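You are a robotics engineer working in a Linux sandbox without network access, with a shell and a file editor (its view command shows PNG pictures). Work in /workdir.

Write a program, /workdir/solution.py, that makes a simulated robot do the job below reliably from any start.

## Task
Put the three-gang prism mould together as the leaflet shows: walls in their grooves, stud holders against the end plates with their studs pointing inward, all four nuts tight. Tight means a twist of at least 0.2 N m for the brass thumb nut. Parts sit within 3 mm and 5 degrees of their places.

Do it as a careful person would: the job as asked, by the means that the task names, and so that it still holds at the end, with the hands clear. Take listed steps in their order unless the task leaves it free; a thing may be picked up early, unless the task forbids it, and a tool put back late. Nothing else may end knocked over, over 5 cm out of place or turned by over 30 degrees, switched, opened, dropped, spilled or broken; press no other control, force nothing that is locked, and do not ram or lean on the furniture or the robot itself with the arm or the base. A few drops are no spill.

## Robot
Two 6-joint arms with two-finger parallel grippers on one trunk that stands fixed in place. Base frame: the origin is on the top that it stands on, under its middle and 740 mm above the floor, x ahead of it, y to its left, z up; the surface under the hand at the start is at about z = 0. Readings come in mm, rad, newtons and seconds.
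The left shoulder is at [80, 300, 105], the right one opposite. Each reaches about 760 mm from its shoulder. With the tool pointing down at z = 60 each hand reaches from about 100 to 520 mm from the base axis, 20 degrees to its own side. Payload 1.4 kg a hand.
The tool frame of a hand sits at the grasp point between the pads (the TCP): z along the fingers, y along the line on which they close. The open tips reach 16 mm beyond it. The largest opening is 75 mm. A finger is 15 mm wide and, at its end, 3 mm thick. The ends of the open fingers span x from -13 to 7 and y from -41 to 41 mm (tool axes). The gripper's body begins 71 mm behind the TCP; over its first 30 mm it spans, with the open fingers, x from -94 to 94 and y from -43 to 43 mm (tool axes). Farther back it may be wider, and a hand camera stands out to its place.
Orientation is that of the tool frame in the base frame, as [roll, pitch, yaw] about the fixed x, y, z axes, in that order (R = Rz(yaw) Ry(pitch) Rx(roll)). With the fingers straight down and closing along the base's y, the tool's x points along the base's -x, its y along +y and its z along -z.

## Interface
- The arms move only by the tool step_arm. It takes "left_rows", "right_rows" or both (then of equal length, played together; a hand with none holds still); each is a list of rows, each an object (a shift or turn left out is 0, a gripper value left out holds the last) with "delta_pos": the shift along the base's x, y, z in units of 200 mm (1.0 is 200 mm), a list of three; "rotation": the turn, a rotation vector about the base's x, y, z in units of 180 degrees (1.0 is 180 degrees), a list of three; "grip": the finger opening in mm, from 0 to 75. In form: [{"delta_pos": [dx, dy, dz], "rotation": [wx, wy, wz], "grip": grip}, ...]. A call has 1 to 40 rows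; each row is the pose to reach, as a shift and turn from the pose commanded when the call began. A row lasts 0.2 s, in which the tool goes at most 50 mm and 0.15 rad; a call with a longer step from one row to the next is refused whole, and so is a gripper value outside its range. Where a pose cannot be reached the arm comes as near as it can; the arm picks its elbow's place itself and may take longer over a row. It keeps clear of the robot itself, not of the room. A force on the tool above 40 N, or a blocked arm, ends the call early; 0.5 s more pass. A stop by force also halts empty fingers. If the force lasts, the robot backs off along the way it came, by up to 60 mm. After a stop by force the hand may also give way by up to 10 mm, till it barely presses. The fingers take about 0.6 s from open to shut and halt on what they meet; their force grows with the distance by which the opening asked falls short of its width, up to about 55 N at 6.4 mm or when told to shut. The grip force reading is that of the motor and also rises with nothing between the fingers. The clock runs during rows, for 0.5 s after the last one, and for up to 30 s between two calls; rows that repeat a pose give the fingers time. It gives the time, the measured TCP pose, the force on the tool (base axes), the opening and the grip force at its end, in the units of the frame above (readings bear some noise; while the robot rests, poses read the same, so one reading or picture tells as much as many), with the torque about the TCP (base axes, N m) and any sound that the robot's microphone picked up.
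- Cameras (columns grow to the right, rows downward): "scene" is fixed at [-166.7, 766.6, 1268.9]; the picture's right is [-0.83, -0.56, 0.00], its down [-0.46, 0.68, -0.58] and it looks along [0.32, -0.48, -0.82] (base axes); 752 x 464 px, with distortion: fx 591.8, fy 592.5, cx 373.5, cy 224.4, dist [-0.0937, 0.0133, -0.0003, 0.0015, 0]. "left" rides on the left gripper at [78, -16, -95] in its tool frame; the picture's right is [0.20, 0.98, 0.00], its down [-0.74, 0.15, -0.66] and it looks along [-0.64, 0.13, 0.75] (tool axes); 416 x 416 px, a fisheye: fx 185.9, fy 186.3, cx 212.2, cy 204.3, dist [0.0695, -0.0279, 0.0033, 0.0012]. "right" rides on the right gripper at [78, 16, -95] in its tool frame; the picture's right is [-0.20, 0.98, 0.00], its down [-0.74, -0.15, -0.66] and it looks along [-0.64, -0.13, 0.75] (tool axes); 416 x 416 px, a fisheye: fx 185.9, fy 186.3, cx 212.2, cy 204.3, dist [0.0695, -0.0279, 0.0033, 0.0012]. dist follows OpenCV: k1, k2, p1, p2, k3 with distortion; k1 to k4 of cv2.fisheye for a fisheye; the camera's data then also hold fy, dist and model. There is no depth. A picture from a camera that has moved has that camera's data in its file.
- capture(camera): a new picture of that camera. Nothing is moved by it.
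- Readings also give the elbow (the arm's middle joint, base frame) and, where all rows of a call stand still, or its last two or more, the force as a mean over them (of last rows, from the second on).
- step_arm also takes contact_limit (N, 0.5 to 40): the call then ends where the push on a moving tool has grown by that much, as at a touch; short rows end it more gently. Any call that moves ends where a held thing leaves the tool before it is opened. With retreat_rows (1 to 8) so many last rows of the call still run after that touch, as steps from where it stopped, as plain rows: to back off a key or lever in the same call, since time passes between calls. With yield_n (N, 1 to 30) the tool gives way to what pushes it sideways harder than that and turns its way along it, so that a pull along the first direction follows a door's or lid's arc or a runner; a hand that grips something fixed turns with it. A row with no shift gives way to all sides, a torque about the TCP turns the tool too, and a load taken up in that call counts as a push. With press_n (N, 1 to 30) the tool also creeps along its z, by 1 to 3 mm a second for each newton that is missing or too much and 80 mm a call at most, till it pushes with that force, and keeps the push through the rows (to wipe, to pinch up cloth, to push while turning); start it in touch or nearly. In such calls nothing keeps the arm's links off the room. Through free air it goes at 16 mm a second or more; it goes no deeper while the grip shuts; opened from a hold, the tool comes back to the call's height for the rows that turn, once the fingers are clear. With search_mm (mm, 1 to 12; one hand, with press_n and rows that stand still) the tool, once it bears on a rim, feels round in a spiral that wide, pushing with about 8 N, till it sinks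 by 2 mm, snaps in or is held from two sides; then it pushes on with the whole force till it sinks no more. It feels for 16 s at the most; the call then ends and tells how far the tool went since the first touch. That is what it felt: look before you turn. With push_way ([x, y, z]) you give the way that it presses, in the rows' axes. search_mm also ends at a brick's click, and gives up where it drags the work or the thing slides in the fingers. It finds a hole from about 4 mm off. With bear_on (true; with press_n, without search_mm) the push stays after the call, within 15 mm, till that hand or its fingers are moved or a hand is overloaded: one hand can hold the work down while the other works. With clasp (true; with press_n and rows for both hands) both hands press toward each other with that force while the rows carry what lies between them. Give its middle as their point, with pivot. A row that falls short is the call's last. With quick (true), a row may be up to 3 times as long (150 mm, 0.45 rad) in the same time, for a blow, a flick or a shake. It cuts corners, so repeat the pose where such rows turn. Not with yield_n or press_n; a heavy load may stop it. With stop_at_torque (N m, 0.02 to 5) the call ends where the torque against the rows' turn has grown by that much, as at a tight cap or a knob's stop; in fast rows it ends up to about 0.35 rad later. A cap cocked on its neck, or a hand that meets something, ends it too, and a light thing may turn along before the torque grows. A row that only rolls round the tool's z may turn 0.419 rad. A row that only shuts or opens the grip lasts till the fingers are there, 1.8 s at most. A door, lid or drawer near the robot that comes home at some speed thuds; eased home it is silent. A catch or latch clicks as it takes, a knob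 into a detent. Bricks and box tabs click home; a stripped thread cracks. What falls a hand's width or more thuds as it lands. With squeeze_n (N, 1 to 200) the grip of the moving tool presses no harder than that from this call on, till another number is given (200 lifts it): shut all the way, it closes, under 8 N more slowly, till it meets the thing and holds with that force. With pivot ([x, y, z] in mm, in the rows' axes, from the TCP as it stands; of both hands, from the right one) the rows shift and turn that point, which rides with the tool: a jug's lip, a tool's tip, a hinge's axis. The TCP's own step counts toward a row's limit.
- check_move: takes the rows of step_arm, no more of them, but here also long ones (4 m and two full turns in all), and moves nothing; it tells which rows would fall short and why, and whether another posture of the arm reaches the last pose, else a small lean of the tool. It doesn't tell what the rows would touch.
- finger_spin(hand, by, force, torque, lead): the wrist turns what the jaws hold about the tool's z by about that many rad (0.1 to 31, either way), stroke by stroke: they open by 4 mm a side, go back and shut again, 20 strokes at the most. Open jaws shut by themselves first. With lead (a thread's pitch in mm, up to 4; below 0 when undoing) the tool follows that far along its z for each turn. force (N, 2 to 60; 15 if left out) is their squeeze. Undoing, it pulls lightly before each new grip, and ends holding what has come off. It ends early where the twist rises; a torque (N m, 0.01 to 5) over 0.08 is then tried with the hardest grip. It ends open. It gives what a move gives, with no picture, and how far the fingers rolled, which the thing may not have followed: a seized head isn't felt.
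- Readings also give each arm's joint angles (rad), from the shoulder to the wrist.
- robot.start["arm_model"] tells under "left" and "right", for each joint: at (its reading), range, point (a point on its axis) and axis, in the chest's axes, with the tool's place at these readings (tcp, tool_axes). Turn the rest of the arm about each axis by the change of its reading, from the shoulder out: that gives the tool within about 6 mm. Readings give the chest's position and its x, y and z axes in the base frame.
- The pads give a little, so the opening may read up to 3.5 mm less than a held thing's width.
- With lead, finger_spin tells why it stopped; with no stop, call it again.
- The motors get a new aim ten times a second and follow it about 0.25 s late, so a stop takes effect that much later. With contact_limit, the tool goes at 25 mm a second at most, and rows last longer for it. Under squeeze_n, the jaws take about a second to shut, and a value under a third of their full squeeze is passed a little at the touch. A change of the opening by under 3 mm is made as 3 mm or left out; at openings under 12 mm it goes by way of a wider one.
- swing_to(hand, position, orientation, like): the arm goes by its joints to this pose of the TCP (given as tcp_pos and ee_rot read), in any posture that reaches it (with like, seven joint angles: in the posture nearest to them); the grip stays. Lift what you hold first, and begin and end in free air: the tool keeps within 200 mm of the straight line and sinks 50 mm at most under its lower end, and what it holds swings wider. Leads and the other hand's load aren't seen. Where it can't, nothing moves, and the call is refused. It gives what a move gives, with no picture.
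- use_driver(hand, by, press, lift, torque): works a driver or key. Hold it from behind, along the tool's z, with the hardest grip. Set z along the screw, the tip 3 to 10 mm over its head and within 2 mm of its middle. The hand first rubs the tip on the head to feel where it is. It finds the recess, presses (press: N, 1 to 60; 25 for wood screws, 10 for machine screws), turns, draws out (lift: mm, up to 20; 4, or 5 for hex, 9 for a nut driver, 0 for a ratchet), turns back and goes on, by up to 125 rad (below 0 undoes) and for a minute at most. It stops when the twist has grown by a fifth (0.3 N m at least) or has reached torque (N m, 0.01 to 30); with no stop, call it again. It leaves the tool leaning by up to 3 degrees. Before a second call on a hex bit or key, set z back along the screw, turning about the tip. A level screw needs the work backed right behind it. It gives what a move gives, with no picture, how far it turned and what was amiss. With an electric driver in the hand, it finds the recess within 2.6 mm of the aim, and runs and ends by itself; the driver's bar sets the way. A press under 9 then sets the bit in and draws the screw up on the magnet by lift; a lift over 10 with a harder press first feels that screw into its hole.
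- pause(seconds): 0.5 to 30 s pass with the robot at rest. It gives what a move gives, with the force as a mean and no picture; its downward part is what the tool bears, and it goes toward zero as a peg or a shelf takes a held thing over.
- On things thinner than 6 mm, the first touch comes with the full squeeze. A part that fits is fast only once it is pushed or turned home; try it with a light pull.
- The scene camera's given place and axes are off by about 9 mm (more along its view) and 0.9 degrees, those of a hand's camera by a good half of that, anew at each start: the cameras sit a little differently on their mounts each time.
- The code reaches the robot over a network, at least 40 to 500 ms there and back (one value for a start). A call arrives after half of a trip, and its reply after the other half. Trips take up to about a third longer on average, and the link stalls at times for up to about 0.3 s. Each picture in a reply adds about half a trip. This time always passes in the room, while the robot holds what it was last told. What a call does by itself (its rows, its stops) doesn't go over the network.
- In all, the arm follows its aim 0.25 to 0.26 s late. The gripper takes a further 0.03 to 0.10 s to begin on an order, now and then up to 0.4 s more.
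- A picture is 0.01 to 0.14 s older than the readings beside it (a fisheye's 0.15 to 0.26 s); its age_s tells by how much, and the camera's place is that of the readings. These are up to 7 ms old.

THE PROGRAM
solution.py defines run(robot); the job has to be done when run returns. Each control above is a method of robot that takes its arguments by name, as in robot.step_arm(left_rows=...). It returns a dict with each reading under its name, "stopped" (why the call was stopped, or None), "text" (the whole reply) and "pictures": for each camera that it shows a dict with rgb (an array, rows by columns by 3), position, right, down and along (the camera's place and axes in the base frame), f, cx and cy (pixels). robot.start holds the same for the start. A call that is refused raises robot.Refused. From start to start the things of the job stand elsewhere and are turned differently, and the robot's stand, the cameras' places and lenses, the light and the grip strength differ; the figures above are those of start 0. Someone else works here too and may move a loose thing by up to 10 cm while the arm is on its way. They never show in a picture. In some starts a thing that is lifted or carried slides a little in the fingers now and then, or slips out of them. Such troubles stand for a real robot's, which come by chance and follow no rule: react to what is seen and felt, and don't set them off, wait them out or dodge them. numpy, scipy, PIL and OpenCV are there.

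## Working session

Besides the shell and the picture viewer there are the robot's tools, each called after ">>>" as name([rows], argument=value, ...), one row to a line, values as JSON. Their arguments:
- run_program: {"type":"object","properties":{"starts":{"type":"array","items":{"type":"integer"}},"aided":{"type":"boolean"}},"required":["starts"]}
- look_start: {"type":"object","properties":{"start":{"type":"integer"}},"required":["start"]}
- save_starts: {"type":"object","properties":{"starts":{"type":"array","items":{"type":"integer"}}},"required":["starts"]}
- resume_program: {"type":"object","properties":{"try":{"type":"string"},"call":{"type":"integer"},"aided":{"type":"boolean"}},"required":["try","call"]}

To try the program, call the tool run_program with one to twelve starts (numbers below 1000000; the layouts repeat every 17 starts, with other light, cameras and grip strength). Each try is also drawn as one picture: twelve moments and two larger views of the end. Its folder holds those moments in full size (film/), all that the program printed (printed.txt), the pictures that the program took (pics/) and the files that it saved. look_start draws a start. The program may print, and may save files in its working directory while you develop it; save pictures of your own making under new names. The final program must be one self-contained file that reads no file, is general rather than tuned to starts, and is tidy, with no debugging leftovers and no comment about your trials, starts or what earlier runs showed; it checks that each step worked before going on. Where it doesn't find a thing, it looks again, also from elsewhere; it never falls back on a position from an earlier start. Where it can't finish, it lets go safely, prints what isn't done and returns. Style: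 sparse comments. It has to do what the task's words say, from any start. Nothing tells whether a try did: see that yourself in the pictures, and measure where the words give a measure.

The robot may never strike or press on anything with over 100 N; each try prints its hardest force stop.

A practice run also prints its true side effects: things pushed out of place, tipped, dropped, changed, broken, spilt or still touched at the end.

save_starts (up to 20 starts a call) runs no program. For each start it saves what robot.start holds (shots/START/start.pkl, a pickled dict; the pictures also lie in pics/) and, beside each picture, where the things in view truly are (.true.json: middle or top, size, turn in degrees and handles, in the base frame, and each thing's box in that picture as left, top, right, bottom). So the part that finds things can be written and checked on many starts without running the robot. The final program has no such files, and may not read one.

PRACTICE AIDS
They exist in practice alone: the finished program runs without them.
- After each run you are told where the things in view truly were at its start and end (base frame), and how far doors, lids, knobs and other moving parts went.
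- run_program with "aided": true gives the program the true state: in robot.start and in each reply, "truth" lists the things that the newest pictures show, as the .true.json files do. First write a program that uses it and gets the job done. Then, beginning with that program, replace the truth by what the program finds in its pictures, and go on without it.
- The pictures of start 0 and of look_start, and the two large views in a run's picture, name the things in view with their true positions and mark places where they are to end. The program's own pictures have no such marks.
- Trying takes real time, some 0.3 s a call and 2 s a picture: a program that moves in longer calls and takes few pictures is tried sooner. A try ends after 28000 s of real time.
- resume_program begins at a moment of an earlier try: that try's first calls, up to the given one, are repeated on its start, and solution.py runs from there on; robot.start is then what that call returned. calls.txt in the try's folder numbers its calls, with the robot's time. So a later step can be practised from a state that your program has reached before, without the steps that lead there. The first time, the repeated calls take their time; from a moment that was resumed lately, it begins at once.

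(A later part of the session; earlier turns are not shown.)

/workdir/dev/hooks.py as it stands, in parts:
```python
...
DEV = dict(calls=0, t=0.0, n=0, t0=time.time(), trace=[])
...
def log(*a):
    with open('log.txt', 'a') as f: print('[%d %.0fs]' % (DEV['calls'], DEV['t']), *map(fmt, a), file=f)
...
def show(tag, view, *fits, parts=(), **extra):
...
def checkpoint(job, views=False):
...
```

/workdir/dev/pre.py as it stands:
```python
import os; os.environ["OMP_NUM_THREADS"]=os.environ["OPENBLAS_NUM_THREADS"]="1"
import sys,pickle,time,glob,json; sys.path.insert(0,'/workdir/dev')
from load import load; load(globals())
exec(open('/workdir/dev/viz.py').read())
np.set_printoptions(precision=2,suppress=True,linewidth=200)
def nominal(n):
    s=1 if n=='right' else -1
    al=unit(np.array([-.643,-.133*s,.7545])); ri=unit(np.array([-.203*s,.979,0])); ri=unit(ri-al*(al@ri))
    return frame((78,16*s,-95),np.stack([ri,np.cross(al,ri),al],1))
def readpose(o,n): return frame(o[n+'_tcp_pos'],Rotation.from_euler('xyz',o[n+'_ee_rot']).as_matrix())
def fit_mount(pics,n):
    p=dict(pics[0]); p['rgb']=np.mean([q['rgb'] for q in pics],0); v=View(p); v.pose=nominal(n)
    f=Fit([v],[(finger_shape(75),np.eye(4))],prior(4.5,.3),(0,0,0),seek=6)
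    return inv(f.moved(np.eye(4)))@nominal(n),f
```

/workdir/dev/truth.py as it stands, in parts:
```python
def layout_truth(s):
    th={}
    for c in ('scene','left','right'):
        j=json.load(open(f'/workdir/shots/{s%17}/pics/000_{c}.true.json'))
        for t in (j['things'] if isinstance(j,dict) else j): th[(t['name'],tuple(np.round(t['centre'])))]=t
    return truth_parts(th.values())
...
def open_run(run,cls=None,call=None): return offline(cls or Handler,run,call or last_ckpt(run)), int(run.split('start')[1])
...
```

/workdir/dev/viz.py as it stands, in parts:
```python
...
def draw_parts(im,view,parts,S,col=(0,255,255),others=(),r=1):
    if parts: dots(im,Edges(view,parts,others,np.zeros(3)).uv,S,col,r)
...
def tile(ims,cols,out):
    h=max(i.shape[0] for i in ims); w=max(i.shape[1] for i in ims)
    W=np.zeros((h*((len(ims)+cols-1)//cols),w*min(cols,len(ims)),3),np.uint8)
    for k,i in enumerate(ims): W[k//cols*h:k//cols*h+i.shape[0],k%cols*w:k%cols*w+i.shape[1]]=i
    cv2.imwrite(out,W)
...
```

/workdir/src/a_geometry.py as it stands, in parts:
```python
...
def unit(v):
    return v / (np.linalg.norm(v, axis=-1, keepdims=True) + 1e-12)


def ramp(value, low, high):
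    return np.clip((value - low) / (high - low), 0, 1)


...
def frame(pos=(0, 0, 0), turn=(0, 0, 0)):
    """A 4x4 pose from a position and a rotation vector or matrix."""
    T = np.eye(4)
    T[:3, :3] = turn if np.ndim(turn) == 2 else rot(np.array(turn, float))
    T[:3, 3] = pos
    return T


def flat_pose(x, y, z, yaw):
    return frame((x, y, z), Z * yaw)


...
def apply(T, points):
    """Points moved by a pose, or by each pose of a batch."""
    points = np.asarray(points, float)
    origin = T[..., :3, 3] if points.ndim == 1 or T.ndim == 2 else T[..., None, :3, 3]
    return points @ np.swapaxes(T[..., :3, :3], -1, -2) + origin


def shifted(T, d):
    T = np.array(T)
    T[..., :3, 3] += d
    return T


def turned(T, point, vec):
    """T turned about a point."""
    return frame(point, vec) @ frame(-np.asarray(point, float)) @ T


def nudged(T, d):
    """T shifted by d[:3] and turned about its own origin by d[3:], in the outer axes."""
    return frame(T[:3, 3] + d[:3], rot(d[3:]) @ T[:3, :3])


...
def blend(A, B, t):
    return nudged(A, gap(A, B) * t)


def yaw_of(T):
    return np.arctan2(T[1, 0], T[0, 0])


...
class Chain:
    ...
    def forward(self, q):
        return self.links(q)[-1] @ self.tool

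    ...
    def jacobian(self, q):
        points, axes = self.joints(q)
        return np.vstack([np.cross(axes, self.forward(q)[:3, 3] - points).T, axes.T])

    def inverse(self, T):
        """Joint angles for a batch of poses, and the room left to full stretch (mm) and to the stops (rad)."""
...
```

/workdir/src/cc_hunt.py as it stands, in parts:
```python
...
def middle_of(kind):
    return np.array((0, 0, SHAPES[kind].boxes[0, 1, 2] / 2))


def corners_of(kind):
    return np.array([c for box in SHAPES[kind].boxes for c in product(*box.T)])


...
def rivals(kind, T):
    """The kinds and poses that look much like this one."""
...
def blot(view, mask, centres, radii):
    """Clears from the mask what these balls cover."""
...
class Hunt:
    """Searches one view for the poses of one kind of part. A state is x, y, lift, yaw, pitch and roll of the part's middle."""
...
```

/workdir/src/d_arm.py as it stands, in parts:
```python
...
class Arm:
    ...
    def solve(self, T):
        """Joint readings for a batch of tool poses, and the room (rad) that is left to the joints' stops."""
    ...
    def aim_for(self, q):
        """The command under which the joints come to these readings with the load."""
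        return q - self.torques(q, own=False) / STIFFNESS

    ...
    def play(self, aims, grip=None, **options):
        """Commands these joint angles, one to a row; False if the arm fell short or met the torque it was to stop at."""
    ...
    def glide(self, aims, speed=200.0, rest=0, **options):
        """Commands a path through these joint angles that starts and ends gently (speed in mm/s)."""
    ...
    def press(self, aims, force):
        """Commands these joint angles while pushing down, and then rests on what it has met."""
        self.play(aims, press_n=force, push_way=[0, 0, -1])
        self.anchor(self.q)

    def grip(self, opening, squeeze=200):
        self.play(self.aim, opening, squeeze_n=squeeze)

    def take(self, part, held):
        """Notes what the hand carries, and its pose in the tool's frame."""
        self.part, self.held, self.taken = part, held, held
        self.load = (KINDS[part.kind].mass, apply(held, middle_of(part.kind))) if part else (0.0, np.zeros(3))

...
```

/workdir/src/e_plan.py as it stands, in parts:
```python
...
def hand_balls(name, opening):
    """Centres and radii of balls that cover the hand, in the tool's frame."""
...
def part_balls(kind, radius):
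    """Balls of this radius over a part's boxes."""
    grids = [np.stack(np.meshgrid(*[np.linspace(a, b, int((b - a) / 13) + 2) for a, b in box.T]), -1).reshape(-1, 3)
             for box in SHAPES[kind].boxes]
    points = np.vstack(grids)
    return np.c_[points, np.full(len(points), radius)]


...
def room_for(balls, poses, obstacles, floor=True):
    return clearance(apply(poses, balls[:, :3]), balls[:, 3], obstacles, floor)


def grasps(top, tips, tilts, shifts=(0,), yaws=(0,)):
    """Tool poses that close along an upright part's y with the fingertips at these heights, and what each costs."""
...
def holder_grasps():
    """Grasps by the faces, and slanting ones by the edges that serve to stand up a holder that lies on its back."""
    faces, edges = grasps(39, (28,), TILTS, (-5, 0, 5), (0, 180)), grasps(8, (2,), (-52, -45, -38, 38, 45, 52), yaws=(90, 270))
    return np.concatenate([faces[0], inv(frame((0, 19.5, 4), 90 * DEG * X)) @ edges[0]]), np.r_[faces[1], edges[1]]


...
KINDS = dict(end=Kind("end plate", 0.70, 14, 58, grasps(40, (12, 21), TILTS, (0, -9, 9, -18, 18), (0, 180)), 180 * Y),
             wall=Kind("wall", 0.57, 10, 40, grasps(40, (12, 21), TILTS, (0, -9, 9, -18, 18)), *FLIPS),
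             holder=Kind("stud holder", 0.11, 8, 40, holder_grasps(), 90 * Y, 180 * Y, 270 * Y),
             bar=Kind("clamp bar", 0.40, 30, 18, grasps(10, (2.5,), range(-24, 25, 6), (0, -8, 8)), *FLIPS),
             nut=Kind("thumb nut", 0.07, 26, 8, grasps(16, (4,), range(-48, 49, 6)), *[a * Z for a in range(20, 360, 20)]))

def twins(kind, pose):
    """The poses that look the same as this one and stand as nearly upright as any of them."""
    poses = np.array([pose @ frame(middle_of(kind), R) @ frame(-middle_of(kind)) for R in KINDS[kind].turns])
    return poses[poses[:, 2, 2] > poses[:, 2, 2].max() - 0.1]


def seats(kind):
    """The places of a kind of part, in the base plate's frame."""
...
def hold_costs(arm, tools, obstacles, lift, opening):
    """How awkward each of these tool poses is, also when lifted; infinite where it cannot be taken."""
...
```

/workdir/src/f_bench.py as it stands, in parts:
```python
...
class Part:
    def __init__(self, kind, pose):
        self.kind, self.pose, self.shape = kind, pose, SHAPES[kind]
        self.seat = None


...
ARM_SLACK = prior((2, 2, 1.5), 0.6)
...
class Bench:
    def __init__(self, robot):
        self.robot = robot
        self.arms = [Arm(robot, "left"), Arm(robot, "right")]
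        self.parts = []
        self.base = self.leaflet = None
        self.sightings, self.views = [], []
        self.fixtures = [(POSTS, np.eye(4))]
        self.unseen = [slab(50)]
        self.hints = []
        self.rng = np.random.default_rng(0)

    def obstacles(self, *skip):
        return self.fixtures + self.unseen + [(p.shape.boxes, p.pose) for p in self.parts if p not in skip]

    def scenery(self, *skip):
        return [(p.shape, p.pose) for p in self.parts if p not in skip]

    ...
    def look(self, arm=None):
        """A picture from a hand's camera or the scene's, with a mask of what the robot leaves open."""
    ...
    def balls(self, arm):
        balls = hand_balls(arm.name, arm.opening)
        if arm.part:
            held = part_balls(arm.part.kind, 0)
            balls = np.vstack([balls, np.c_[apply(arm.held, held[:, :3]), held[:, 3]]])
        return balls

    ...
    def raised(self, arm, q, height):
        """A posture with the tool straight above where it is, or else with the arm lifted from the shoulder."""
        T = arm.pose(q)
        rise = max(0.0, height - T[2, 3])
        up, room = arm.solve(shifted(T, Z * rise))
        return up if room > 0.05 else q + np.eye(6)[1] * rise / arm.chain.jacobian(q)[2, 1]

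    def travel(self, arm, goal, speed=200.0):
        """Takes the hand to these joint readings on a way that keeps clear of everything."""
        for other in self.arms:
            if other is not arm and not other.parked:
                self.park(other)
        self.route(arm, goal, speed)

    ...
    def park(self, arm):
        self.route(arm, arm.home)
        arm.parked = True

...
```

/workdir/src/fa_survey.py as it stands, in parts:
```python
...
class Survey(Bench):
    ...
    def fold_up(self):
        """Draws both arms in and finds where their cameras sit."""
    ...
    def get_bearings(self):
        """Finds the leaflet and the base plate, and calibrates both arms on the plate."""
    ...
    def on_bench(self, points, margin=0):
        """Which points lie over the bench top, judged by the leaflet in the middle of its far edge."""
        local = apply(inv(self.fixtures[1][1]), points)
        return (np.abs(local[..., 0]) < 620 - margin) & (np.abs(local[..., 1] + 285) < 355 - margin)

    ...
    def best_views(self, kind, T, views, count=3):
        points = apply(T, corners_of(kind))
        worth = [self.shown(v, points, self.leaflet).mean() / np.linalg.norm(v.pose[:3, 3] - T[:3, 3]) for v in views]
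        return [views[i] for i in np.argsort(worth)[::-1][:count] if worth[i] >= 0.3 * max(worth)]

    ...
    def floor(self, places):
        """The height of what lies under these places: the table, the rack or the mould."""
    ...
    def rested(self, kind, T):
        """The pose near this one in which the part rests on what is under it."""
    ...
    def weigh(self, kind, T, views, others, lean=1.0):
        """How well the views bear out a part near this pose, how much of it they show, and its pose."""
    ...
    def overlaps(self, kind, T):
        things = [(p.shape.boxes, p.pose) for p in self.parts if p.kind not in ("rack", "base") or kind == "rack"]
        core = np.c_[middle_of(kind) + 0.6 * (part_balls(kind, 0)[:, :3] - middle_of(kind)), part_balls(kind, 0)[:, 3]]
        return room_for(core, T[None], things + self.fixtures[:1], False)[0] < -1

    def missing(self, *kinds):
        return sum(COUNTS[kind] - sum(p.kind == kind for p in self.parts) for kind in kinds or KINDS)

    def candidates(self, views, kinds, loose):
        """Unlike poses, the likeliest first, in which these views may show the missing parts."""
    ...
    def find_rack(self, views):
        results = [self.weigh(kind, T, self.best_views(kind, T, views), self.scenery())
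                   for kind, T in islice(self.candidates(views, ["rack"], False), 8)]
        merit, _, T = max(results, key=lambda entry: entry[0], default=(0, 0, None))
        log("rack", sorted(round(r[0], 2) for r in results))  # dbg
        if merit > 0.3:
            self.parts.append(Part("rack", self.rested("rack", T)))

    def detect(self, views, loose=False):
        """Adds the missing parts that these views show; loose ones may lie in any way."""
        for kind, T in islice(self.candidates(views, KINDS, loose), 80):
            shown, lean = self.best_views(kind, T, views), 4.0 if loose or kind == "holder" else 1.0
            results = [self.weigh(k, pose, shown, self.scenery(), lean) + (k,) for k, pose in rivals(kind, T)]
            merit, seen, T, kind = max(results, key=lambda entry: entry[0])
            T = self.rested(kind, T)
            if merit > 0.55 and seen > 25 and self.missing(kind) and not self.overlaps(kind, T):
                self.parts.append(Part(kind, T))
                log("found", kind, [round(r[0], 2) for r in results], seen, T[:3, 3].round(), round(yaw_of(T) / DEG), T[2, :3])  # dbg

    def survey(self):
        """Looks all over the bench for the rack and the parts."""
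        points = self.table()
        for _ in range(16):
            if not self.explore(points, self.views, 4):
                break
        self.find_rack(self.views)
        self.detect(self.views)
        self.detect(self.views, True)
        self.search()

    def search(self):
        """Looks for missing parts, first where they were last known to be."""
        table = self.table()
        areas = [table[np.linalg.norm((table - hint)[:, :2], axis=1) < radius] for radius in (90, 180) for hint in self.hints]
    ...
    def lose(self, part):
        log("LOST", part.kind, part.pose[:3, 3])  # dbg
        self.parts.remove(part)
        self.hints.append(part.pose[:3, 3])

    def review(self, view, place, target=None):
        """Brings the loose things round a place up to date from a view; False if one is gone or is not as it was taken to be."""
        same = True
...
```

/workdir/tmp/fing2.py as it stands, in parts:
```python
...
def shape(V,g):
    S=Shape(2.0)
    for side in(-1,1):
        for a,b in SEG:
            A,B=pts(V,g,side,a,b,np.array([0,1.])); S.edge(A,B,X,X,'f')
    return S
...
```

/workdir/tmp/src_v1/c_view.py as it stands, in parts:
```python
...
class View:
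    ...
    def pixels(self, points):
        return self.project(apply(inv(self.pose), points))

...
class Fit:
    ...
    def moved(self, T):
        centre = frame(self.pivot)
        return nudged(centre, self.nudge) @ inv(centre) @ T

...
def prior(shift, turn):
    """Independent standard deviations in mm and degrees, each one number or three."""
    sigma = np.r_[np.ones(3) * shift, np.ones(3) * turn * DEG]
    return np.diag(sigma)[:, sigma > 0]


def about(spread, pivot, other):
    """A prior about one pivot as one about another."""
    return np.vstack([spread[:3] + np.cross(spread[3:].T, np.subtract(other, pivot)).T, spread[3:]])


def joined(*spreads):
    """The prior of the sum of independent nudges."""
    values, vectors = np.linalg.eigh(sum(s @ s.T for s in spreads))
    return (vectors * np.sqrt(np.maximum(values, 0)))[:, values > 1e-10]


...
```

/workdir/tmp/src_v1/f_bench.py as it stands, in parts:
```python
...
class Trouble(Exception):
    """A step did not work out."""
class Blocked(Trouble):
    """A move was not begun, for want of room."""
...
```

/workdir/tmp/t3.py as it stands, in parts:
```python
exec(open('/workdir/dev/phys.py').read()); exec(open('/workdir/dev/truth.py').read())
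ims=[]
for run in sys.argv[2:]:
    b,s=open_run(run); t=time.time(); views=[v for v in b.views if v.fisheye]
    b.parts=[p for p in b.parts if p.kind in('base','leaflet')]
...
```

```bash
cd /workdir; python3 - <<'E'
import re
p='src/fa_survey.py'; s=open(p).read()
old=s[s.index('    def detect(self, views, loose=False):'):s.index('    def survey(self):')]
new='''    def detect(self, views, loose=False):
        """Adds the missing parts that these views show, the plainest first; loose ones may lie in any way."""
        doubtful = []
        for kind, T in islice(self.candidates(views, KINDS, loose), 80):
            shown, lean = self.best_views(kind, T, views), 4.0 if loose or kind == "holder" else 1.0
            results = [self.weigh(k, pose, shown, self.scenery(), lean) + (k,) for k, pose in rivals(kind, T)]
            merit, seen, T, kind = max(results, key=lambda entry: entry[0])
            merit *= ramp(seen, 15, 25 if kind in ("nut", "holder") else 70)
            if merit > 0.7:
                self.admit(kind, T)
            elif merit > 0.55 and all(np.linalg.norm(T[:3, 3] - place) > 30 for place in self.ghosts):
                doubtful.append((merit, kind, T))
            log("weighed", kind, [round(r[0], 2) for r in results], seen, T[:3, 3].round(), round(yaw_of(T) / DEG), T[2, :3]) if merit > 0.55 else 0  # dbg
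        for _, kind, T in sorted(doubtful, key=lambda entry: -entry[0]):
            self.admit(kind, T)

    def admit(self, kind, T):
        pose = self.rested(kind, T)
        middle = apply(pose, middle_of(kind))
        beside = room_for(part_balls(kind, 0), pose[None], [(self.leaflet.shape.boxes, self.leaflet.pose)], False)[0]
        if self.missing(kind) and not self.overlaps(kind, pose) and self.on_bench(middle, 32) and beside > 8 and abs(pose[2, 3] - T[2, 3]) < 12:
            self.parts.append(Part(kind, pose))
            log("found", kind, pose[:3, 3].round())  # dbg

'''
s=s.replace(old,new)
s=s.replace('''        self.parts.remove(part)
        self.hints.append(part.pose[:3, 3])
''','''        self.parts.remove(part)
        self.hints.append(part.pose[:3, 3])
        if not part.handled:
            self.ghosts.append(part.pose[:3, 3])
''')
open(p,'w').write(s)
p='src/f_bench.py'; s=open(p).read()
s=s.replace("        self.hints = []\n","        self.hints, self.ghosts = [], []\n")
s=s.replace("        self.seat = None\n","        self.seat, self.handled = None, False\n")
open(p,'w').write(s)
p='src/e_plan.py'; s=open(p).read()
s=s.replace('''    return np.concatenate([faces[0], inv(frame((0, 19.5, 4), 90 * DEG * X)) @ edges[0]]), np.r_[faces[1], edges[1]]
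''','''    poses, costs = np.concatenate([faces[0], inv(frame((0, 19.5, 4), 90 * DEG * X)) @ edges[0]]), np.r_[faces[1], edges[1]]
    return poses[poses[:, 2, 2] < 0], costs[poses[:, 2, 2] < 0]
''')
open(p,'w').write(s)
E
cat > src/g_handle.py <<'E'


# ---------------------------------------------------------------- taking hold and letting go

def height_over(kind, pose, tool):
    """How far the tool must rise for its fingertips to be well over the part."""
    tips = apply(tool, [(x, 0, z) for x, _, z in FINGER_OUTLINE])[:, 2].min()
    return apply(pose, corners_of(kind))[:, 2].max() - tips + 11


def gripped(kind, held):
    """The pose near this one in which the part lies square between the pads."""
    middle, R = apply(held, middle_of(kind)), held[:3, :3]
    face = R[:, np.argmax(np.abs(R[1]))]
    face = unit(Y - R[:, 2] * R[1, 2]) if kind == "nut" else face * np.sign(face[1])
    return frame(middle * (1, 0, 1), rot(np.cross(face, Y)) @ R) @ frame(-middle_of(kind))


class Handler(Survey):
    def reach(self, arm, T, speed=80.0, tries=3, within=0.8):
        """Brings the tool straight to a nearby pose, making up for friction."""
        goal = arm.solve(T)[0]
        lever = np.linalg.norm(arm.chain.jacobian(goal)[:3], axis=0) + 90
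        for _ in range(tries):
            miss = goal - arm.q
            way, drag = np.sign(miss), arm.drag(goal)
            off = np.abs(miss) * lever > within / 2
            if np.abs(miss * lever).max() < within:
                break
            if np.abs(miss * lever).max() > 12:
                path = arm.solve(np.array([blend(arm.pose(), T, t) for t in (0.25, 0.5, 0.75, 1)]))[0]
                arm.glide(arm.aim_for(path) + 0.9 * drag * way * off, speed, rest=1)
            else:
                lag = (arm.aim - arm.aim_for(arm.q)) * way
                arm.play([arm.aim + off * (miss + way * np.where(lag > 0.6 * drag, 0, 0.9 * drag - lag))] * 2)
        log("  reach", gap(arm.pose(), T) / (1, 1, 1, DEG, DEG, DEG))  # dbg

    def lift(self, arm, rise, speed=80.0):
        self.reach(arm, arm.pose(self.raised(arm, arm.q, arm.pose()[2, 3] + rise)), speed, tries=1)

    def sight(self, arm, part, view, last, spread):
        """A resting part's pose as this arm sees it."""
        for widen in (1, 3):
            fit = Fit([view], [(part.shape, last)], widen * spread, apply(last, middle_of(part.kind)), self.scenery(part), seek=4)
            show("sight " + part.kind, view, fit)  # dbg
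            log("sight", part.kind, fit.nudge[:3], fit.nudge[3:] / DEG, fit.support, fit.seen)  # dbg
            if fit.support > 0.6 and fit.seen > 15:
                return fit.moved(last)
        self.lose(part)
        raise Trouble("the %s is not where it was" % KINDS[part.kind].name)

    def pick(self, arm, part, grasp, width):
        """Takes hold of a part and lifts it a little, unless a close look at it calls for another plan."""
        planned = part.pose
        over = Z * height_over(part.kind, planned, planned @ grasp)
        room = lambda: room_for(hand_balls(arm.name, width + 8), (part.pose @ grasp)[None], self.obstacles(part), False)[0]
        arm.grip(width + 8 + 2 * np.clip(room() - 3, 0, 8))
        self.travel(arm, arm.solve(shifted(planned @ grasp, over + 12 * Z))[0])
        view = self.look(arm)
        if not self.review(view, apply(planned, middle_of(part.kind)), part):
            return
        if room() < 0.5 or arm.solve(part.pose @ grasp)[1] < 0.02:
            return
        if arm.opening > width + 11 + 2 * max(room() - 3, 0):
            arm.grip(width + 8 + 2 * max(room() - 3, 0))
        lean = 3 if part.kind == "holder" else 0.8
        seen = self.sight(arm, part, view, part.pose, prior((3, 3, 3.5), (lean, lean, 2)))
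        self.reach(arm, shifted(seen @ grasp, over), tries=1)
        seen = self.sight(arm, part, self.look(arm), seen, prior(2, (0.8, 0.8, 1)))
        for _ in range(2):
            self.reach(arm, seen @ grasp, within=1.5)
            seen = self.sight(arm, part, self.look(arm), seen, prior(1.8, 0.8))
            log("before closing", gap(arm.pose(), seen @ grasp)[:3])  # dbg
            if np.linalg.norm(gap(arm.pose(), seen @ grasp)[:3]) < 3:
                break
        held = inv(arm.pose()) @ seen
        arm.grip(0)
        log("closed", arm.width, arm.reply[arm.name + "_grasp_force"])  # dbg
        if not -3 < arm.width - width < 1.5:
            arm.grip(max(arm.width, width) + 8)
            self.lose(part)
            raise Trouble("the fingers missed the %s" % KINDS[part.kind].name)
        arm.take(part, gripped(part.kind, held))
        part.handled = True
        self.lift(arm, 25, 50)
        self.sight_held(arm, self.look(arm))

    def sight_held(self, arm, view):
        """Finds how the part lies in the fingers, in which it may have slid."""
        part, tool = arm.part, arm.pose()
        if arm.width < 3:
            raise Trouble("the %s has left the fingers" % KINDS[part.kind].name)
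        R, start = np.kron(np.eye(2), tool[:3, :3]), tool @ arm.taken
        others = [(p.shape, p.pose) for p in self.mould() if p is not self.base]
        fit = Fit([view], [(part.shape, start)], R @ prior((2, 1, 2), (0.6, 1.5, 0.6)), tool[:3, 3], others)
        if fit.support < 0.8:
            wide = Fit([view], [(part.shape, start)], R @ prior((6, 1, 6), (0.6, 7, 0.6)), tool[:3, 3], others, seek=6)
            log("held wide", (R.T @ wide.nudge) / (1, 1, 1, DEG, DEG, DEG), wide.support, wide.merit, fit.merit)  # dbg
            if wide.merit > fit.merit + 0.08 and wide.support > 0.6:
                fit = wide
                arm.take(part, inv(tool) @ wide.moved(start))
        log("held", (R.T @ fit.nudge) / (1, 1, 1, DEG, DEG, DEG), fit.support, fit.seen, "at", arm.held[:3, 3])  # dbg
        show("held " + part.kind, view, fit)  # dbg
        if fit.support > 0.45:
            arm.held = inv(tool) @ fit.moved(start)
        part.pose = tool @ arm.held
        return fit.support > 0.45

    def sight_mould(self, arm, view, last=None, slack=1.0, without=None):
        """The base plate's pose as this arm sees it; the mould is noted anew if it has been moved."""
        tool, start = arm.pose(), self.base.pose if last is None else last
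        mould = [p for p in self.mould() if p is not without]
        others = self.scenery(*mould)

        def fitted(base, spread, seek):
            fit = Fit([view], [(p.shape, base @ inv(self.base.pose) @ p.pose) for p in mould], spread, tool[:3, 3], others, seek)
            log("mould", fit.nudge[:3], fit.nudge[3:] / DEG, fit.support, fit.seen)  # dbg
            show("mould", view, fit)  # dbg
            return fit.support * (fit.seen > 30), fit.moved(base)

        loose = lambda base: joined(2 * ARM_SLACK, about(prior((8, 8, 0), (0, 0, 3)), base[:3, 3], tool[:3, 3]))
        support, seen = fitted(start, slack * ARM_SLACK, 3)
        if support < 0.6:
            support, seen = max((support, seen), fitted(start, loose(start), 8), key=lambda entry: entry[0])
        if support < 0.5:
            near = view.open - blot(view, view.open.copy(), start[None, :3, 3], 110)
            for _, T in Hunt(view, "base", lambda _: 0, self.rng).run(view.open if not near.any() else near, count=5000)[:4]:
                T = T @ frame(turn=Z * np.pi * (T[:3, 0] @ start[:3, 0] < 0))
                support, seen = max((support, seen), fitted(T, loose(T), 5), key=lambda entry: entry[0])
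        if support < 0.5:
            raise Trouble("the mould is not to be made out")
        d = gap(self.base.pose, seen)
        if np.linalg.norm(d[:2]) > 7 or abs(d[5]) > 2.5 * DEG:
            log("MOULD MOVED", d)  # dbg
            self.base.pose = flat_pose(seen[0, 3], seen[1, 3], 0, yaw_of(seen))
            for part in self.mould()[1:]:
                part.pose = self.base.pose @ part.seat
        return seen

    def offset(self, arm, seat, base=None, slack=1.0):
        """The base plate as the arm sees it, and how far the held part is from a seat on it."""
        view = self.look(arm)
        if not self.sight_held(arm, view) and base is None:
            raise Trouble("the %s is not to be made out in the fingers" % KINDS[arm.part.kind].name)
        base = self.sight_mould(arm, view, base, slack)
        d = gap(seat, inv(base) @ arm.pose() @ arm.held)
        log("OFFSET", d[:3], d[3:] / DEG, arm.force)  # dbg
        return base, d

    def line_up(self, arm, seat, height):
        """Brings the held part just over the mouth of its seat, each time from the same side of every joint's friction."""
        for _ in range(3):
            self.travel(arm, arm.solve(shifted(self.base.pose @ seat, Z * (height + 18)) @ inv(arm.held))[0], 150)
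            base, d = self.offset(arm, seat)
            if np.linalg.norm(d[:2]) < 12 and np.abs(d[3:]).max() < 4 * DEG:
                break
        tool = (base @ seat @ inv(arm.held))[None]
        if arm.solve(tool)[1][0] < 0 or room_for(hand_balls(arm.name, arm.width), self.base.pose @ inv(base) @ tool, self.obstacles(arm.part))[0] < -1.5:
            raise Blocked("the %s cannot be set in as it is held" % KINDS[arm.part.kind].name)
        J = arm.chain.jacobian(arm.q)
        side = np.array([1, np.sign(J[2, 1]), np.sign(J[2, 2]), -np.sign(J[2, 2]) * np.sign(J[3:, 2] @ J[3:, 3]),
                         -np.sign(J[:2, 0] @ J[:2, 4]), -np.sign(J[5, 0] * J[5, 5])])
        lag = -side * arm.drag(arm.q)
        for attempt in range(5):
            goal = arm.solve(base @ shifted(seat, Z * (height + (3.5 if attempt else 10))) @ inv(arm.held))[0]
            stroke = side * (2 * arm.drag(goal) + 0.013)
            arm.play([arm.aim_for(goal) + lag + stroke * t for t in (1, 1, 0.6, 0.3, 0.1, 0, 0)])
            base, d = self.offset(arm, seat, base, 0.5)
            if d[2] > height + 1.5 or not attempt:
                lag = arm.aim - arm.aim_for(arm.q)
            if np.linalg.norm(d[:2]) + 80 * abs(d[5]) * (arm.part.kind != "nut") < 1.2 and d[2] < height + 7 and np.abs(d[3:5]).max() < 0.012:
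                break
        return base, d

    def wiggle(self, arm, radius=4.5, turns=3):
        """Presses the held part lightly on what is under it while it goes round in a widening ring and yaws to and fro."""
        t = np.r_[np.zeros(3), np.linspace(0, 1, 11 * turns), 1]
        size = np.where(t % 1 > 0, 0.5 + 0.5 * t, 0)
        phase = 2 * np.pi * turns * t
        d = size[:, None] * np.c_[radius * np.cos(phase), radius * np.sin(phase), np.zeros((len(t), 3)), 0.016 * np.sin(1.4 * phase)]
        arm.press([arm.chain.inverse(nudged(arm.chain.forward(arm.aim), row))[0] for row in d], 1.5)

    def insert(self, arm, seat):
        """Lowers the held part all the way into a seat."""
        K = KINDS[arm.part.kind]
        for attempt in range(4):
            base, d = self.line_up(arm, seat, K.depth)
            for push in range(3):
                self.wiggle(arm)
                before, (base, d) = min(d[2], K.depth), self.offset(arm, seat, base)
                log("RESULT", arm.part.kind, attempt, push, d[:3], d[3:] / DEG)  # dbg
                if d[2] < 3 and np.abs(d[3:5]).max() < (5 if arm.part.kind == "holder" else 2.5) * DEG:
                    return base
                if d[2] > before - 3:
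                    break
                self.reach(arm, base @ shifted(seat, Z * (d[2] + 3)) @ inv(arm.held), tries=1)
            self.lift(arm, K.depth + 18 - d[2], 50)
        raise Trouble("the %s does not go in" % K.name)

    def let_go(self, arm, pose, seat=None, spare=10):
        part, rise = arm.part, height_over(arm.part.kind, arm.pose() @ arm.held, arm.pose())
        part.pose, part.seat = pose, seat
        arm.take(None, None)
        arm.grip(arm.width + spare)
        self.lift(arm, rise + 5)

    def set_down(self, arm, pose):
        """Stands the held part at a place, unless a look shows that this is not free."""
        part = arm.part
        self.travel(arm, arm.solve(shifted(pose, 22 * Z) @ inv(arm.held))[0], 150)
        view = self.look(arm)
        self.sight_held(arm, view)
        if not self.review(view, pose[:3, 3]) or room_for(part_balls(part.kind, 0), shifted(pose, Z)[None], self.obstacles(part), False)[0] < 0.5:
            raise Blocked("the place for the %s is not free" % KINDS[part.kind].name)
        self.reach(arm, shifted(pose, 6 * Z) @ inv(arm.held), tries=2)
        arm.press([arm.aim] * 9, 3)
        T = arm.pose() @ arm.held
        log("set down", gap(pose, T) / (1, 1, 1, DEG, DEG, DEG))  # dbg
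        self.let_go(arm, flat_pose(T[0, 3], T[1, 3], pose[2, 3], yaw_of(T)))

    # ------------------------------------------------------------ choosing arms and grasps

    def hold_table(self, part, pose, lift, spare):
        """The twins of a pose of the part, and for each arm, twin and grasp what it costs to hold the part so."""
        K, poses = KINDS[part.kind], twins(part.kind, pose)
        return poses, np.array([hold_costs(arm, poses[:, None] @ K.grasps, self.obstacles(part), lift, K.widths + spare) for arm in self.arms])

    def holds(self, part, pose, lift, spare):
        """For each arm and grasp, the least cost of holding the part at this pose, and the twin that goes with it."""
        poses, costs = self.hold_table(part, pose, lift, spare)
        return costs.min(1) + KINDS[part.kind].costs / 2, poses[costs.argmin(1)]

    def strokes(self, nut, pose):
        """For each arm and grasp, the longest clockwise turn of a nut at this pose, and the twin at which it starts."""
        poses, costs = self.hold_table(nut, pose, 20, 20)
        free, spans = costs < 1.2, np.zeros(costs.shape)
        run = free
        for step in range(1, 19):
            run = run & np.roll(free, step, 1)
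            spans += run * 10 * DEG
        return spans.max(1), poses[(spans - 0.01 * np.minimum(costs, 9)).argmax(1)]

    def seat_holds(self, part, seat):
        K = KINDS[part.kind]
        if part.kind == "nut":
            spans, poses = self.strokes(part, self.base.pose @ seat)
            return np.where(spans > 1, 3 / np.maximum(spans, 1), np.inf) + K.costs, poses
        costs, poses = self.holds(part, self.base.pose @ seat, K.depth + 10, 5)
        return costs + 2 * K.costs, poses

    def spots(self, part):
        """Places to stand a part on the table or on the bare base plate."""
        poses = [flat_pose(x, y, 0, yaw * DEG) for x in range(110, 520, 30) for y in range(-480, 481, 30) for yaw in range(0, 360, 20)]
        if part.kind == "end":
            poses += [self.base.pose @ flat_pose(x, 0, PLATE, yaw * DEG) for x in (-30, 0, 30) for yaw in (70, 90, 110, 250, 270, 290)]
        poses, feet = np.array(poses), part_balls(part.kind, 0)
        feet = feet[feet[:, 2] == 0][::3]
        poses = poses[self.on_bench(apply(poses, feet[:, :3]), 50).all(1)]
        room = np.concatenate([room_for(feet, chunk, self.obstacles(part, self.base), False) for chunk in np.array_split(poses, 20)])
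        off_plate = room_for(feet, poses, [(self.base.shape.boxes, self.base.pose)], False)
        return poses[(room > 20) & ((off_plate > 20) | (poses[:, 2, 3] > 0))]

    def best_spot(self, part, *legs):
        """The place for a part at which it costs least to hold it in one way, as (cost, arm, grasp, opening), of each leg."""
        def costs(poses, obstacles):
            return [np.array([cost + hold_costs(arm, poses @ grasp, obstacles, 45, opening) for cost, arm, grasp, opening in leg]) for leg in legs]

        spots = self.spots(part)
        spots = spots[np.argsort(sum(c.min(0) for c in costs(spots, None)))[:400:5]]
        tables = costs(spots, self.obstacles(part))
        total = sum(c.min(0) for c in tables)
        best = np.argmin(total)
        return total[best], spots[best], np.argmin(tables[0][:, best])

    def plan(self, kind, seat):
        """The next move towards filling a seat: the part, the arm, the grasp's number, where it goes, and whether that is the seat."""
        K, parts = KINDS[kind], [p for p in self.parts if p.kind == kind and p.seat is None]
        there, goals = self.seat_holds(parts[0], seat)
        heres = sorted([(part, *self.holds(part, part.pose, 45, 8)) for part in parts], key=lambda entry: entry[1].min())
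        options = []
        for part, here, starts in heres:
            a, g = np.unravel_index(np.argmin(here + there), here.shape)
            options.append((here[a, g] + there[a, g], part, starts[a, g], a, g, goals[a, g], True))
        for part, here, starts in heres[:2]:
            if min(option[0] for option in options) > here.min() + there.min() + 4:
                ways = [[(a, g) for a in (0, 1) for g in np.argsort(costs[a])[:6] if np.isfinite(costs[a, g])] for costs in (here, there)]
                legs = [[(costs[a, g], self.arms[a], K.grasps[g], K.widths[g] + 8) for a, g in way] for costs, way in zip((here, there), ways)]
                cost, spot, first = self.best_spot(part, *legs)
                options.append((cost + 4, part, starts[ways[0][first]], *ways[0][first], spot, False))
        cost, part, pose, a, g, goal, final = min(options, key=lambda option: option[0])
        log("PLAN", kind, cost, self.arms[a].name, part.pose[:3, 3], K.grasps[g][:3, 2], goal[:3, 3], final, [o[0] for o in options])  # dbg
        if not np.isfinite(cost):
            raise Trouble("no %s can be brought to its place" % K.name)
        part.pose = pose
        return part, self.arms[a], g, goal, final
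E
cat > src/h_job.py <<'E'


# ---------------------------------------------------------------- the job

TIGHT = 0.45
LOOSE_HOLDER = frame((0, 10, 0))


class Job(Handler):
    def place(self, arm, goal):
        """Puts the held part into its seat, given in the base plate's frame."""
        part = arm.part
        if part.kind == "nut":
            self.start_thread(arm, goal)
        elif part.kind == "holder":
            base, grasp = self.insert(arm, goal), inv(arm.held)
            self.let_go(arm, self.base.pose @ goal, spare=6)
            self.pinch(arm, part, goal @ inv(LOOSE_HOLDER), grasp, base)
        else:
            self.insert(arm, goal)
            self.let_go(arm, self.base.pose @ goal, goal)

    def pinch(self, arm, holder, seat, grasp, base):
        """Draws a holder that stands in its bay against the end plate, by gripping both."""
        tool = seat @ frame((0, -2, 0)) @ grasp
        arm.grip(44)
        for _ in range(2):
            self.reach(arm, shifted(base @ tool, 38 * Z), tries=2)
            base = self.sight_mould(arm, self.look(arm), base)
            self.reach(arm, base @ tool, within=1.5)
            arm.grip(0)
            log("PINCH", arm.width)  # dbg
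            snug = 20 < arm.width < 22.8
            arm.grip(arm.width + 12 if snug else 44)
            self.lift(arm, 40)
            if snug:
                holder.pose, holder.seat = self.base.pose @ seat, seat
                return
        self.lose(holder)
        raise Trouble("a stud holder does not sit against its end plate")

    # ------------------------------------------------------------ nuts

    def arc(self, arm, tool, axis, span, drop=0.0):
        """Commands that turn the tool clockwise about an upright axis, and the lead that friction asks for on the way."""
        t = np.linspace(0, 1, int(span / 0.29) + 2)
        path, room = arm.solve(np.array([shifted(turned(tool, axis, -Z * span * s), -Z * drop * s) for s in t]))
        path = path[:max(2, np.argmax(np.r_[room[1:], -1] < 0.02) + 1)]
        return path, 0.8 * FRICTION * np.sign(np.gradient(path, axis=0))

    def start_thread(self, arm, seat):
        """Sets the held nut on its stud and turns it until a light pull shows that the thread has caught."""
        nut, depth = arm.part, KINDS["nut"].depth
        for attempt in range(4):
            base, d = self.line_up(arm, seat, depth)
            self.wiggle(arm, 2.5, 2)
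            base, d = self.offset(arm, seat, base)
            log("RESULT nut", attempt, d[:3], d[3:] / DEG)  # dbg
            if np.linalg.norm(d[:2]) < 3 and d[2] < depth + 1:
                path, lead = self.arc(arm, shifted(arm.pose(), -Z), apply(arm.pose() @ arm.held, middle_of("nut")), 3.1, 1.0)
                arm.play(np.vstack([path + lead, path[-1]]), quick=True)
                low, rest = arm.pose()[2, 3], arm.aim
                up = arm.solve(shifted(arm.pose(), 6 * Z))[0]
                arm.play([up + FRICTION * np.sign(up - arm.q)] * 2)
                log("PULL", arm.pose()[2, 3] - low, arm.force, len(path))  # dbg
                if arm.pose()[2, 3] - low < 3:
                    arm.play([rest] * 2)
                    self.let_go(arm, self.base.pose @ seat, seat, 16)
                    return
            self.lift(arm, 18, 50)
        raise Trouble("a thumb nut does not catch its thread")

    def nut_height(self, arm, nut, base):
        """The base plate as the arm sees it, and how far a nut on its stud is over the clamp bar."""
        view = self.look(arm)
        base = self.sight_mould(arm, view, base, without=nut)
        T = shifted(base @ nut.seat, 3 * Z)
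        fit = Fit([view], [(nut.shape, T)], prior((0.3, 0.3, 3), 0), T[:3, 3], seek=4)
        show("nut", view, fit)  # dbg
        log("nut height", fit.nudge[:3] + (0, 0, 3), fit.support, fit.seen)  # dbg
        if fit.support < 0.4:
            raise Trouble("a thumb nut is not to be made out on its stud")
        return base, fit.nudge[2] + 3

    def twist(self, arm, axis):
        """The torque (N m) that the hand meets about an upright axis."""
        return arm.reply[arm.name + "_torque"][2] + np.cross(arm.pose()[:3, 3] - axis, arm.force)[2] / 1000

    def snug(self, arm, axis):
        """Turns a nut in small steps with a hard grip; True once it takes the wanted torque."""
        arm.grip(0)
        tool, aim, angle, twist = arm.pose(), arm.aim - arm.q, 0.0, 0.0
        while angle < 0.9:
            angle += 0.02 + 0.06 * ramp(twist, 0.35, 0.1)
            arm.play([arm.solve(turned(tool, axis, -Z * angle))[0] + aim] * 2)
            twist = self.twist(arm, axis)
            log("  snug", angle, twist, arm.reply[arm.name + "_torque"], arm.force, arm.width, gap(tool, arm.pose())[5], (arm.aim - arm.q) * 1000)  # dbg
            if twist > TIGHT:
                return True
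        return False

    def tighten(self, nut):
        """Runs a nut down stroke by stroke, and makes it tight."""
        K = KINDS["nut"]
        spans, starts = self.strokes(nut, nut.pose)
        a, g = np.unravel_index(np.argmax(spans - K.costs), spans.shape)
        arm, span, tool = self.arms[a], spans[a, g], inv(self.base.pose) @ starts[a, g] @ K.grasps[g]
        log("TIGHTEN", arm.name, span, K.grasps[g][:3, 2])  # dbg
        if span < 0.5:
            raise Trouble("a thumb nut is out of reach")
        arm.grip(46)
        self.travel(arm, arm.solve(shifted(self.base.pose @ tool, 36 * Z))[0])
        base, height = self.nut_height(arm, nut, None)
        stopped = False
        for stroke in range(int(60 / span) + 4):
            if stroke % 4 == 0 or stopped:
                self.reach(arm, shifted(base @ tool, Z * max(height, 0)), tries=2)
                base, height = self.nut_height(arm, nut, base)
            axis, start = (base @ nut.seat)[:3, 3], shifted(base @ tool, Z * max(height, 0))
            if stopped and height < 2.5:
                self.reach(arm, start, tries=2)
                nut.tight = self.snug(arm, axis)
                arm.grip(46)
                if nut.tight:
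                    self.lift(arm, 36)
                    return
                self.reach(arm, start, 200, tries=1)
            path, lead = self.arc(arm, start, axis, span, span / (2 * np.pi))
            arm.grip(0, 20)
            if not 22 < arm.width < 27:
                raise Trouble("the fingers missed a thumb nut")
            stopped = not arm.play(np.vstack([(path + lead)[1:], (path + lead)[-1]]), quick=True, stop_at_torque=0.15)
            log("STROKE", stroke, stopped, height, self.twist(arm, axis), arm.force, arm.width, ((arm.aim - arm.q) * 1000).round())  # dbg
            done = np.argmin(np.abs(path - arm.q).sum(1))
            arm.play(np.vstack([arm.aim] * 3 + [(path - lead)[done::-1]]), 46, quick=True)
            height -= span / (2 * np.pi) * done / (len(path) - 1)
        raise Trouble("a thumb nut does not get tight")

    # ------------------------------------------------------------ the order of work, and what is done about troubles

    def occupant(self, kind, seat):
        return next((p for p in self.parts if p.kind == kind and p.seat is not None and
                     np.linalg.norm(apply(p.seat, middle_of(kind)) - apply(seat, middle_of(kind))) < 5), None)

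    def advance(self, kind, seat):
        """Makes one move towards filling a seat."""
        if all(p.seat is not None for p in self.parts if p.kind == kind):
            self.search()
            if all(p.seat is not None for p in self.parts if p.kind == kind):
                raise Trouble("no loose %s is to be seen" % KINDS[kind].name)
        part, arm, g, goal, final = self.plan(kind, seat @ LOOSE_HOLDER if kind == "holder" else seat)
        goal = inv(self.base.pose) @ goal if final else goal
        self.pick(arm, part, KINDS[kind].grasps[g], KINDS[kind].widths[g])
        if arm.part and final:
            self.place(arm, goal)
        elif arm.part:
            self.set_down(arm, goal)
        elif self.hints:
            self.search()

    def clear_hands(self):
        """Lifts the hands out of wherever they are, and stands down what they hold."""
        for arm in self.arms:
            if arm.part and arm.width < 3:
                arm.part.pose = arm.pose() @ arm.held
                self.lose(arm.part)
                arm.take(None, None)
            if not arm.part and arm.opening < arm.width - 3:
                arm.grip(arm.width + 10)
            if not arm.parked:
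                low = apply(arm.pose(), self.balls(arm)[:, :3])[:, 2].min()
                self.lift(arm, max((85 if self.floor(arm.pose()[None, :2, 3])[0] >= PLATE else 55) - low, 5), 50)
            if arm.part:
                self.set_down(arm, self.best_spot(arm.part, [(0, arm, inv(arm.held), arm.width + 10)])[1])

    def persist(self, step, done, tries):
        """Repeats a step until it is done, getting clear after each trouble."""
        trouble = Trouble("a step does not come to an end")
        for _ in range(tries):
            if done():
                return
            try:
                if self.upset:
                    self.clear_hands()
                    if self.hints:
                        self.search()
                    self.upset = False
                step()
            except Trouble as caught:
                trouble, self.upset = caught, True
                log("TROUBLE", caught)  # dbg
            checkpoint(self)  # dbg
        if not done():
            raise trouble

    def assemble(self):
        for kind in KINDS:
            for seat in seats(kind):
                self.persist(lambda: self.advance(kind, seat), lambda: self.occupant(kind, seat), 12)
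                part = self.occupant(kind, seat)
                if kind == "nut":
                    self.persist(lambda: self.tighten(part), lambda: part.tight, 4)

    def work(self):
        self.fold_up()
        self.get_bearings()
        self.survey()
        checkpoint(self, True)  # dbg
        self.assemble()
        for arm in self.arms:
            self.park(arm)
E
python3 - <<'E'
p='/workdir/src/f_bench.py'; s=open(p).read()
s=s.replace("self.seat, self.handled = None, False","self.seat, self.handled, self.tight = None, False, False")
s=s.replace("        self.hints, self.ghosts = [], []\n","        self.hints, self.ghosts = [], []\n        self.upset = False\n")
open(p,'w').write(s)
p='/workdir/src/e_plan.py'; s=open(p).read()
s=s.replace("range(20, 360, 20)]))","range(10, 360, 10)]))")
open(p,'w').write(s)
E
cat dev/load.py; timeout 550 python3 tmp/t3.py tmp/a.png 028_start20 028_start29 027_start30
```

```text
"""Executes the source pieces in one namespace."""
import glob, os
def load(ns, upto='zzz', src='/workdir/src'):
    for f in sorted(glob.glob(src+'/*.py')):
        if os.path.basename(f) <= upto:
            exec(compile(open(f).read(), f, 'exec'), ns)
028_start20 35.29462695121765
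40.154616832733154
nu 3/-0 | nut?(254,-208) | nu 4/-0 | ho 5/-1 | wa 4/-0 | ho 1/-1 | ho 8/-0 | wa 4/-1 | wa 2/-0 | ba 11/-0 | en 6/-0 | wa 3/-0 | ho 10/-1 | bar?(199,-572) | en 6/0 | nut?(226,-103) | ho 7/-2 | ho 19/-92 tilt[-0.11 -0.99 -0.1 ]
missing {} []
028_start29 34.32316017150879
wa 1/-0 | nut?(234,-20) | nut?(223,-80) | wa 6/-0 | wa 1/0 | nut?(118,-70) | wa 1/0 | ba 2/1 | nu 4/0 | ba 1/-0 | ho 1/-0 | en 7/-0 | ho 1/0 | en 9/-0 | ho 1/-0 | ho 2/-0 tilt[0.2  0.02 0.98] | ho 6/-1 | ho 1/0
missing {} []
027_start30 34.53115224838257
nut?(160,72) | nut?(211,66) | nut?(185,-131) | wa 1/-0 | wa 2/0 | wa 1/0 | ba 3/0 | en 2/-0 | wa 1/-1 | ba 4/1 | nu 2/-0 | ho 3/-1 | ho 3/1 | ho 2/1 | ho 3/0 | ho 4/-0 | en 2/-0 | ho 2/-0
missing {} []
FP True wall [114. 577.  22.] [-548. -463.   22.] 0.45 140 2
FP True wall [285. 574.  23.] [-549. -292.   23.] 0.49 206 3
```

```bash
cd /workdir; python3 - <<'E'
p='src/fa_survey.py'; s=open(p).read()
s=s.replace('''            elif merit > 0.55 and all(np.linalg.norm(T[:3, 3] - place) > 30 for place in self.ghosts):
                doubtful.append((merit, kind, T))
''','''            elif merit > 0.55 and all(np.linalg.norm(T[:3, 3] - place) > 30 for place in self.ghosts):
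                doubtful.append((min(merit, self.weigh(kind, self.rested(kind, T), shown, self.scenery(), lean)[0]), kind, T))
''')
s=s.replace('''        for _, kind, T in sorted(doubtful, key=lambda entry: -entry[0]):
            self.admit(kind, T)
''','''        for merit, kind, T in sorted(doubtful, key=lambda entry: -entry[0]):
            if merit > 0.55:
                self.admit(kind, T)
''')
open(p,'w').write(s)
E
cat > dev/phys.py <<'E'
exec(open('/workdir/dev/pre.py').read())
exec(open('/workdir/dev/hooks.py').read())
import traceback
def guarded(b, f):
    try: f()
    except Exception:
        log('CRASH', traceback.format_exc()); print(traceback.format_exc()); checkpoint(b, True)
    log('END cpu', time.process_time(), 'real', time.time() - DEV['t0'])
E
cat > tmp/t5.py <<'E'
exec(open('/workdir/dev/phys.py').read()); exec(open('/workdir/dev/truth.py').read())
for run in sys.argv[1:]:
    b,s=open_run(run,Job); views=[v for v in b.views if v.fisheye]
    b.parts=[p for p in b.parts if p.kind in('base','leaflet')]; L=log; log=lambda *a: None
    b.find_rack(views); b.detect(views); b.detect(views,True); log=L; b.unseen=[]
    for kind in KINDS:
        for seat in seats(kind):
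            for k in range(3):
                t=time.time(); part,arm,g,goal,final=b.plan(kind,seat@LOOSE_HOLDER if kind=='holder' else seat); print('   t %.1f'%(time.time()-t))
                part.pose=goal
                if final: part.seat=seat; part.pose=b.base.pose@seat; break
            if kind=='nut':
                sp,_=b.strokes(part,part.pose); a,g=np.unravel_index(np.argmax(sp-KINDS['nut'].costs),sp.shape); print('span',a,sp[a,g],KINDS['nut'].grasps[g][:3,2])
E
timeout 550 python3 tmp/t5.py 028_start20 | paste - - | cut -c1-200
```

```text
PLAN end 2.64 left [413.92 425.26   0.  ] [-0.21  0.   -0.98] [394.32  17.44  10.  ] True [2.689340459854443, 2.640840654303531]	   t 0.2
PLAN end 6.59 left [247.76 320.61   0.  ] [-0.1   0.   -0.99] [170.  30.   0.] False [inf, 6.593464743366446]	   t 1.4
PLAN end 1.62 right [170.  30.   0.] [ 0.1   0.   -0.99] [ 417.3  -171.17   10.  ] True [1.6223663194418283]	   t 0.2
PLAN wall 6.25 right [235.61 190.25   0.  ] [ 0.41  0.   -0.91] [480.26 -67.8   10.  ] True [6.261125625236434, 6.25021654037198, inf, inf]	   t 0.4
PLAN wall 5.47 right [307.38 168.73   0.  ] [ 0.41  0.   -0.91] [430.62 -73.84  10.  ] True [5.465809716648592, 6.6553222773081435, 7.1505767130757185]	   t 0.3
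PLAN wall 3.78 left [378.33 166.89   0.  ] [ 0.31  0.   -0.95] [380.99 -79.89  10.  ] True [3.7791462518917873, 5.876855924022865]	   t 0.3
PLAN wall 5.72 left [550.41 256.92   0.  ] [ 0.41  0.   -0.91] [331.36 -85.93  10.  ] True [5.719563893912529]	   t 0.2
PLAN holder 4.52 right [ 326.41 -272.67    8.  ] [-0.31  0.   -0.95] [446.49   2.64  10.  ] True [4.518477861421721, 4.51949322418431, 4.524050893395177, inf, inf, inf]	   t 0.2
PLAN holder 3.22 right [ 326.05 -333.73    8.  ] [-0.21  0.   -0.98] [396.86  -3.41  10.  ] True [3.2227168755932727, 3.2280373740120654, inf, inf, inf]	   t 0.2
PLAN holder 2.62 right [ 323.12 -393.15    8.  ] [-0.1   0.   -0.99] [347.23  -9.45  10.  ] True [2.6180517920885444, inf, inf, inf]	   t 0.2
PLAN holder 2.89 right [ 393.89 -270.85    8.  ] [ 0.21  0.   -0.98] [ 464.39 -144.28   10.  ] True [2.889013032535559, 2.889797927785497, inf]	   t 0.1
PLAN holder 2.28 right [ 394.31 -330.38    8.  ] [ 0.1   0.   -0.99] [ 414.76 -150.32   10.  ] True [2.27752926644073, inf]	   t 0.1
PLAN holder inf left [ 442.25 -364.14   21.15] [ 0.59  0.   -0.81] [ 365.12 -156.37   10.  ] True [inf]	Traceback (most recent call last):
  File "/workdir/tmp/t5.py", line 9, in <module>
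    t=time.time(); part,arm,g,goal,final=b.plan(kind,seat@LOOSE_HOLDER if kind=='holder' else seat); print('   t %.1f'%(time.time()-t))
                                         ~~~~~~^^^^^^^^^^^^^^^^^^^^^^^^^^^^^^^^^^^^^^^^^^^^^^^^^^^^
  File "/workdir/src/g_handle.py", line 293, in plan
    raise Trouble("no %s can be brought to its place" % K.name)
Trouble: no stud holder can be brought to its place
```

```bash
cd /workdir; cat > tmp/t6.py <<'E'
exec(open('/workdir/dev/phys.py').read()); exec(open('/workdir/dev/truth.py').read())
b,s=open_run('028_start20',Job); views=[v for v in b.views if v.fisheye]
b.parts=[p for p in b.parts if p.kind in('base','leaflet')]
b.find_rack(views); L=log; log=lambda *a: None; b.detect(views); log=L; b.detect(views,True)
p=[p for p in b.parts if p.kind=='holder'][-1]
print([ (t['centre'],t['size'],t.get('turn')) for k,T,t in layout_truth(3) if k=='holder'])
ims=[]
for v in b.best_views('holder',p.pose,views,4):
    im=up(v.rgb,4); raw=im.copy(); draw_parts(im,v,[(p.shape,p.pose)],4,(0,0,255),r=.5); u,w=(v.pixels(p.pose[:3,3])*4).astype(int)
    u=np.clip(u,200,1464); w=np.clip(w,200,1464); ims+= [raw[w-200:w+200,u-200:u+200],im[w-200:w+200,u-200:u+200]]
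tile(ims,4,'tmp/a.png')
E
python3 tmp/t6.py
```

```text
rack [0.22, 0.26, 0.28, 0.43, 0.53, 0.55, 0.55, 0.56]
weighed holder [0.78, 0.84] 118.01 [ 457. -329.    4.] 160 [ 0.07 -1.    0.01]
weighed holder [0.77, 0.8] 115.99 [ 469. -354.    3.] 70 [ 0.03 -1.    0.09]
found holder [ 442. -364.   21.]
weighed holder [0.61, 0.8] 106.94 [ 442. -364.   13.] -21 [-0.11 -0.99 -0.1 ]
[([304.0, -280.0, 28.0], [23.0, 39.0, 39.0], None), ([306.0, -340.0, 28.0], [23.0, 39.0, 39.0], None), ([307.0, -400.0, 28.0], [23.0, 39.0, 39.0], None), ([376.0, -263.0, 28.0], [23.0, 39.0, 39.0], None), ([377.0, -323.0, 28.0], [23.0, 39.0, 39.0], None), ([435.0, -348.0, 12.0], [23.0, 39.0, 39.0], None)]
```

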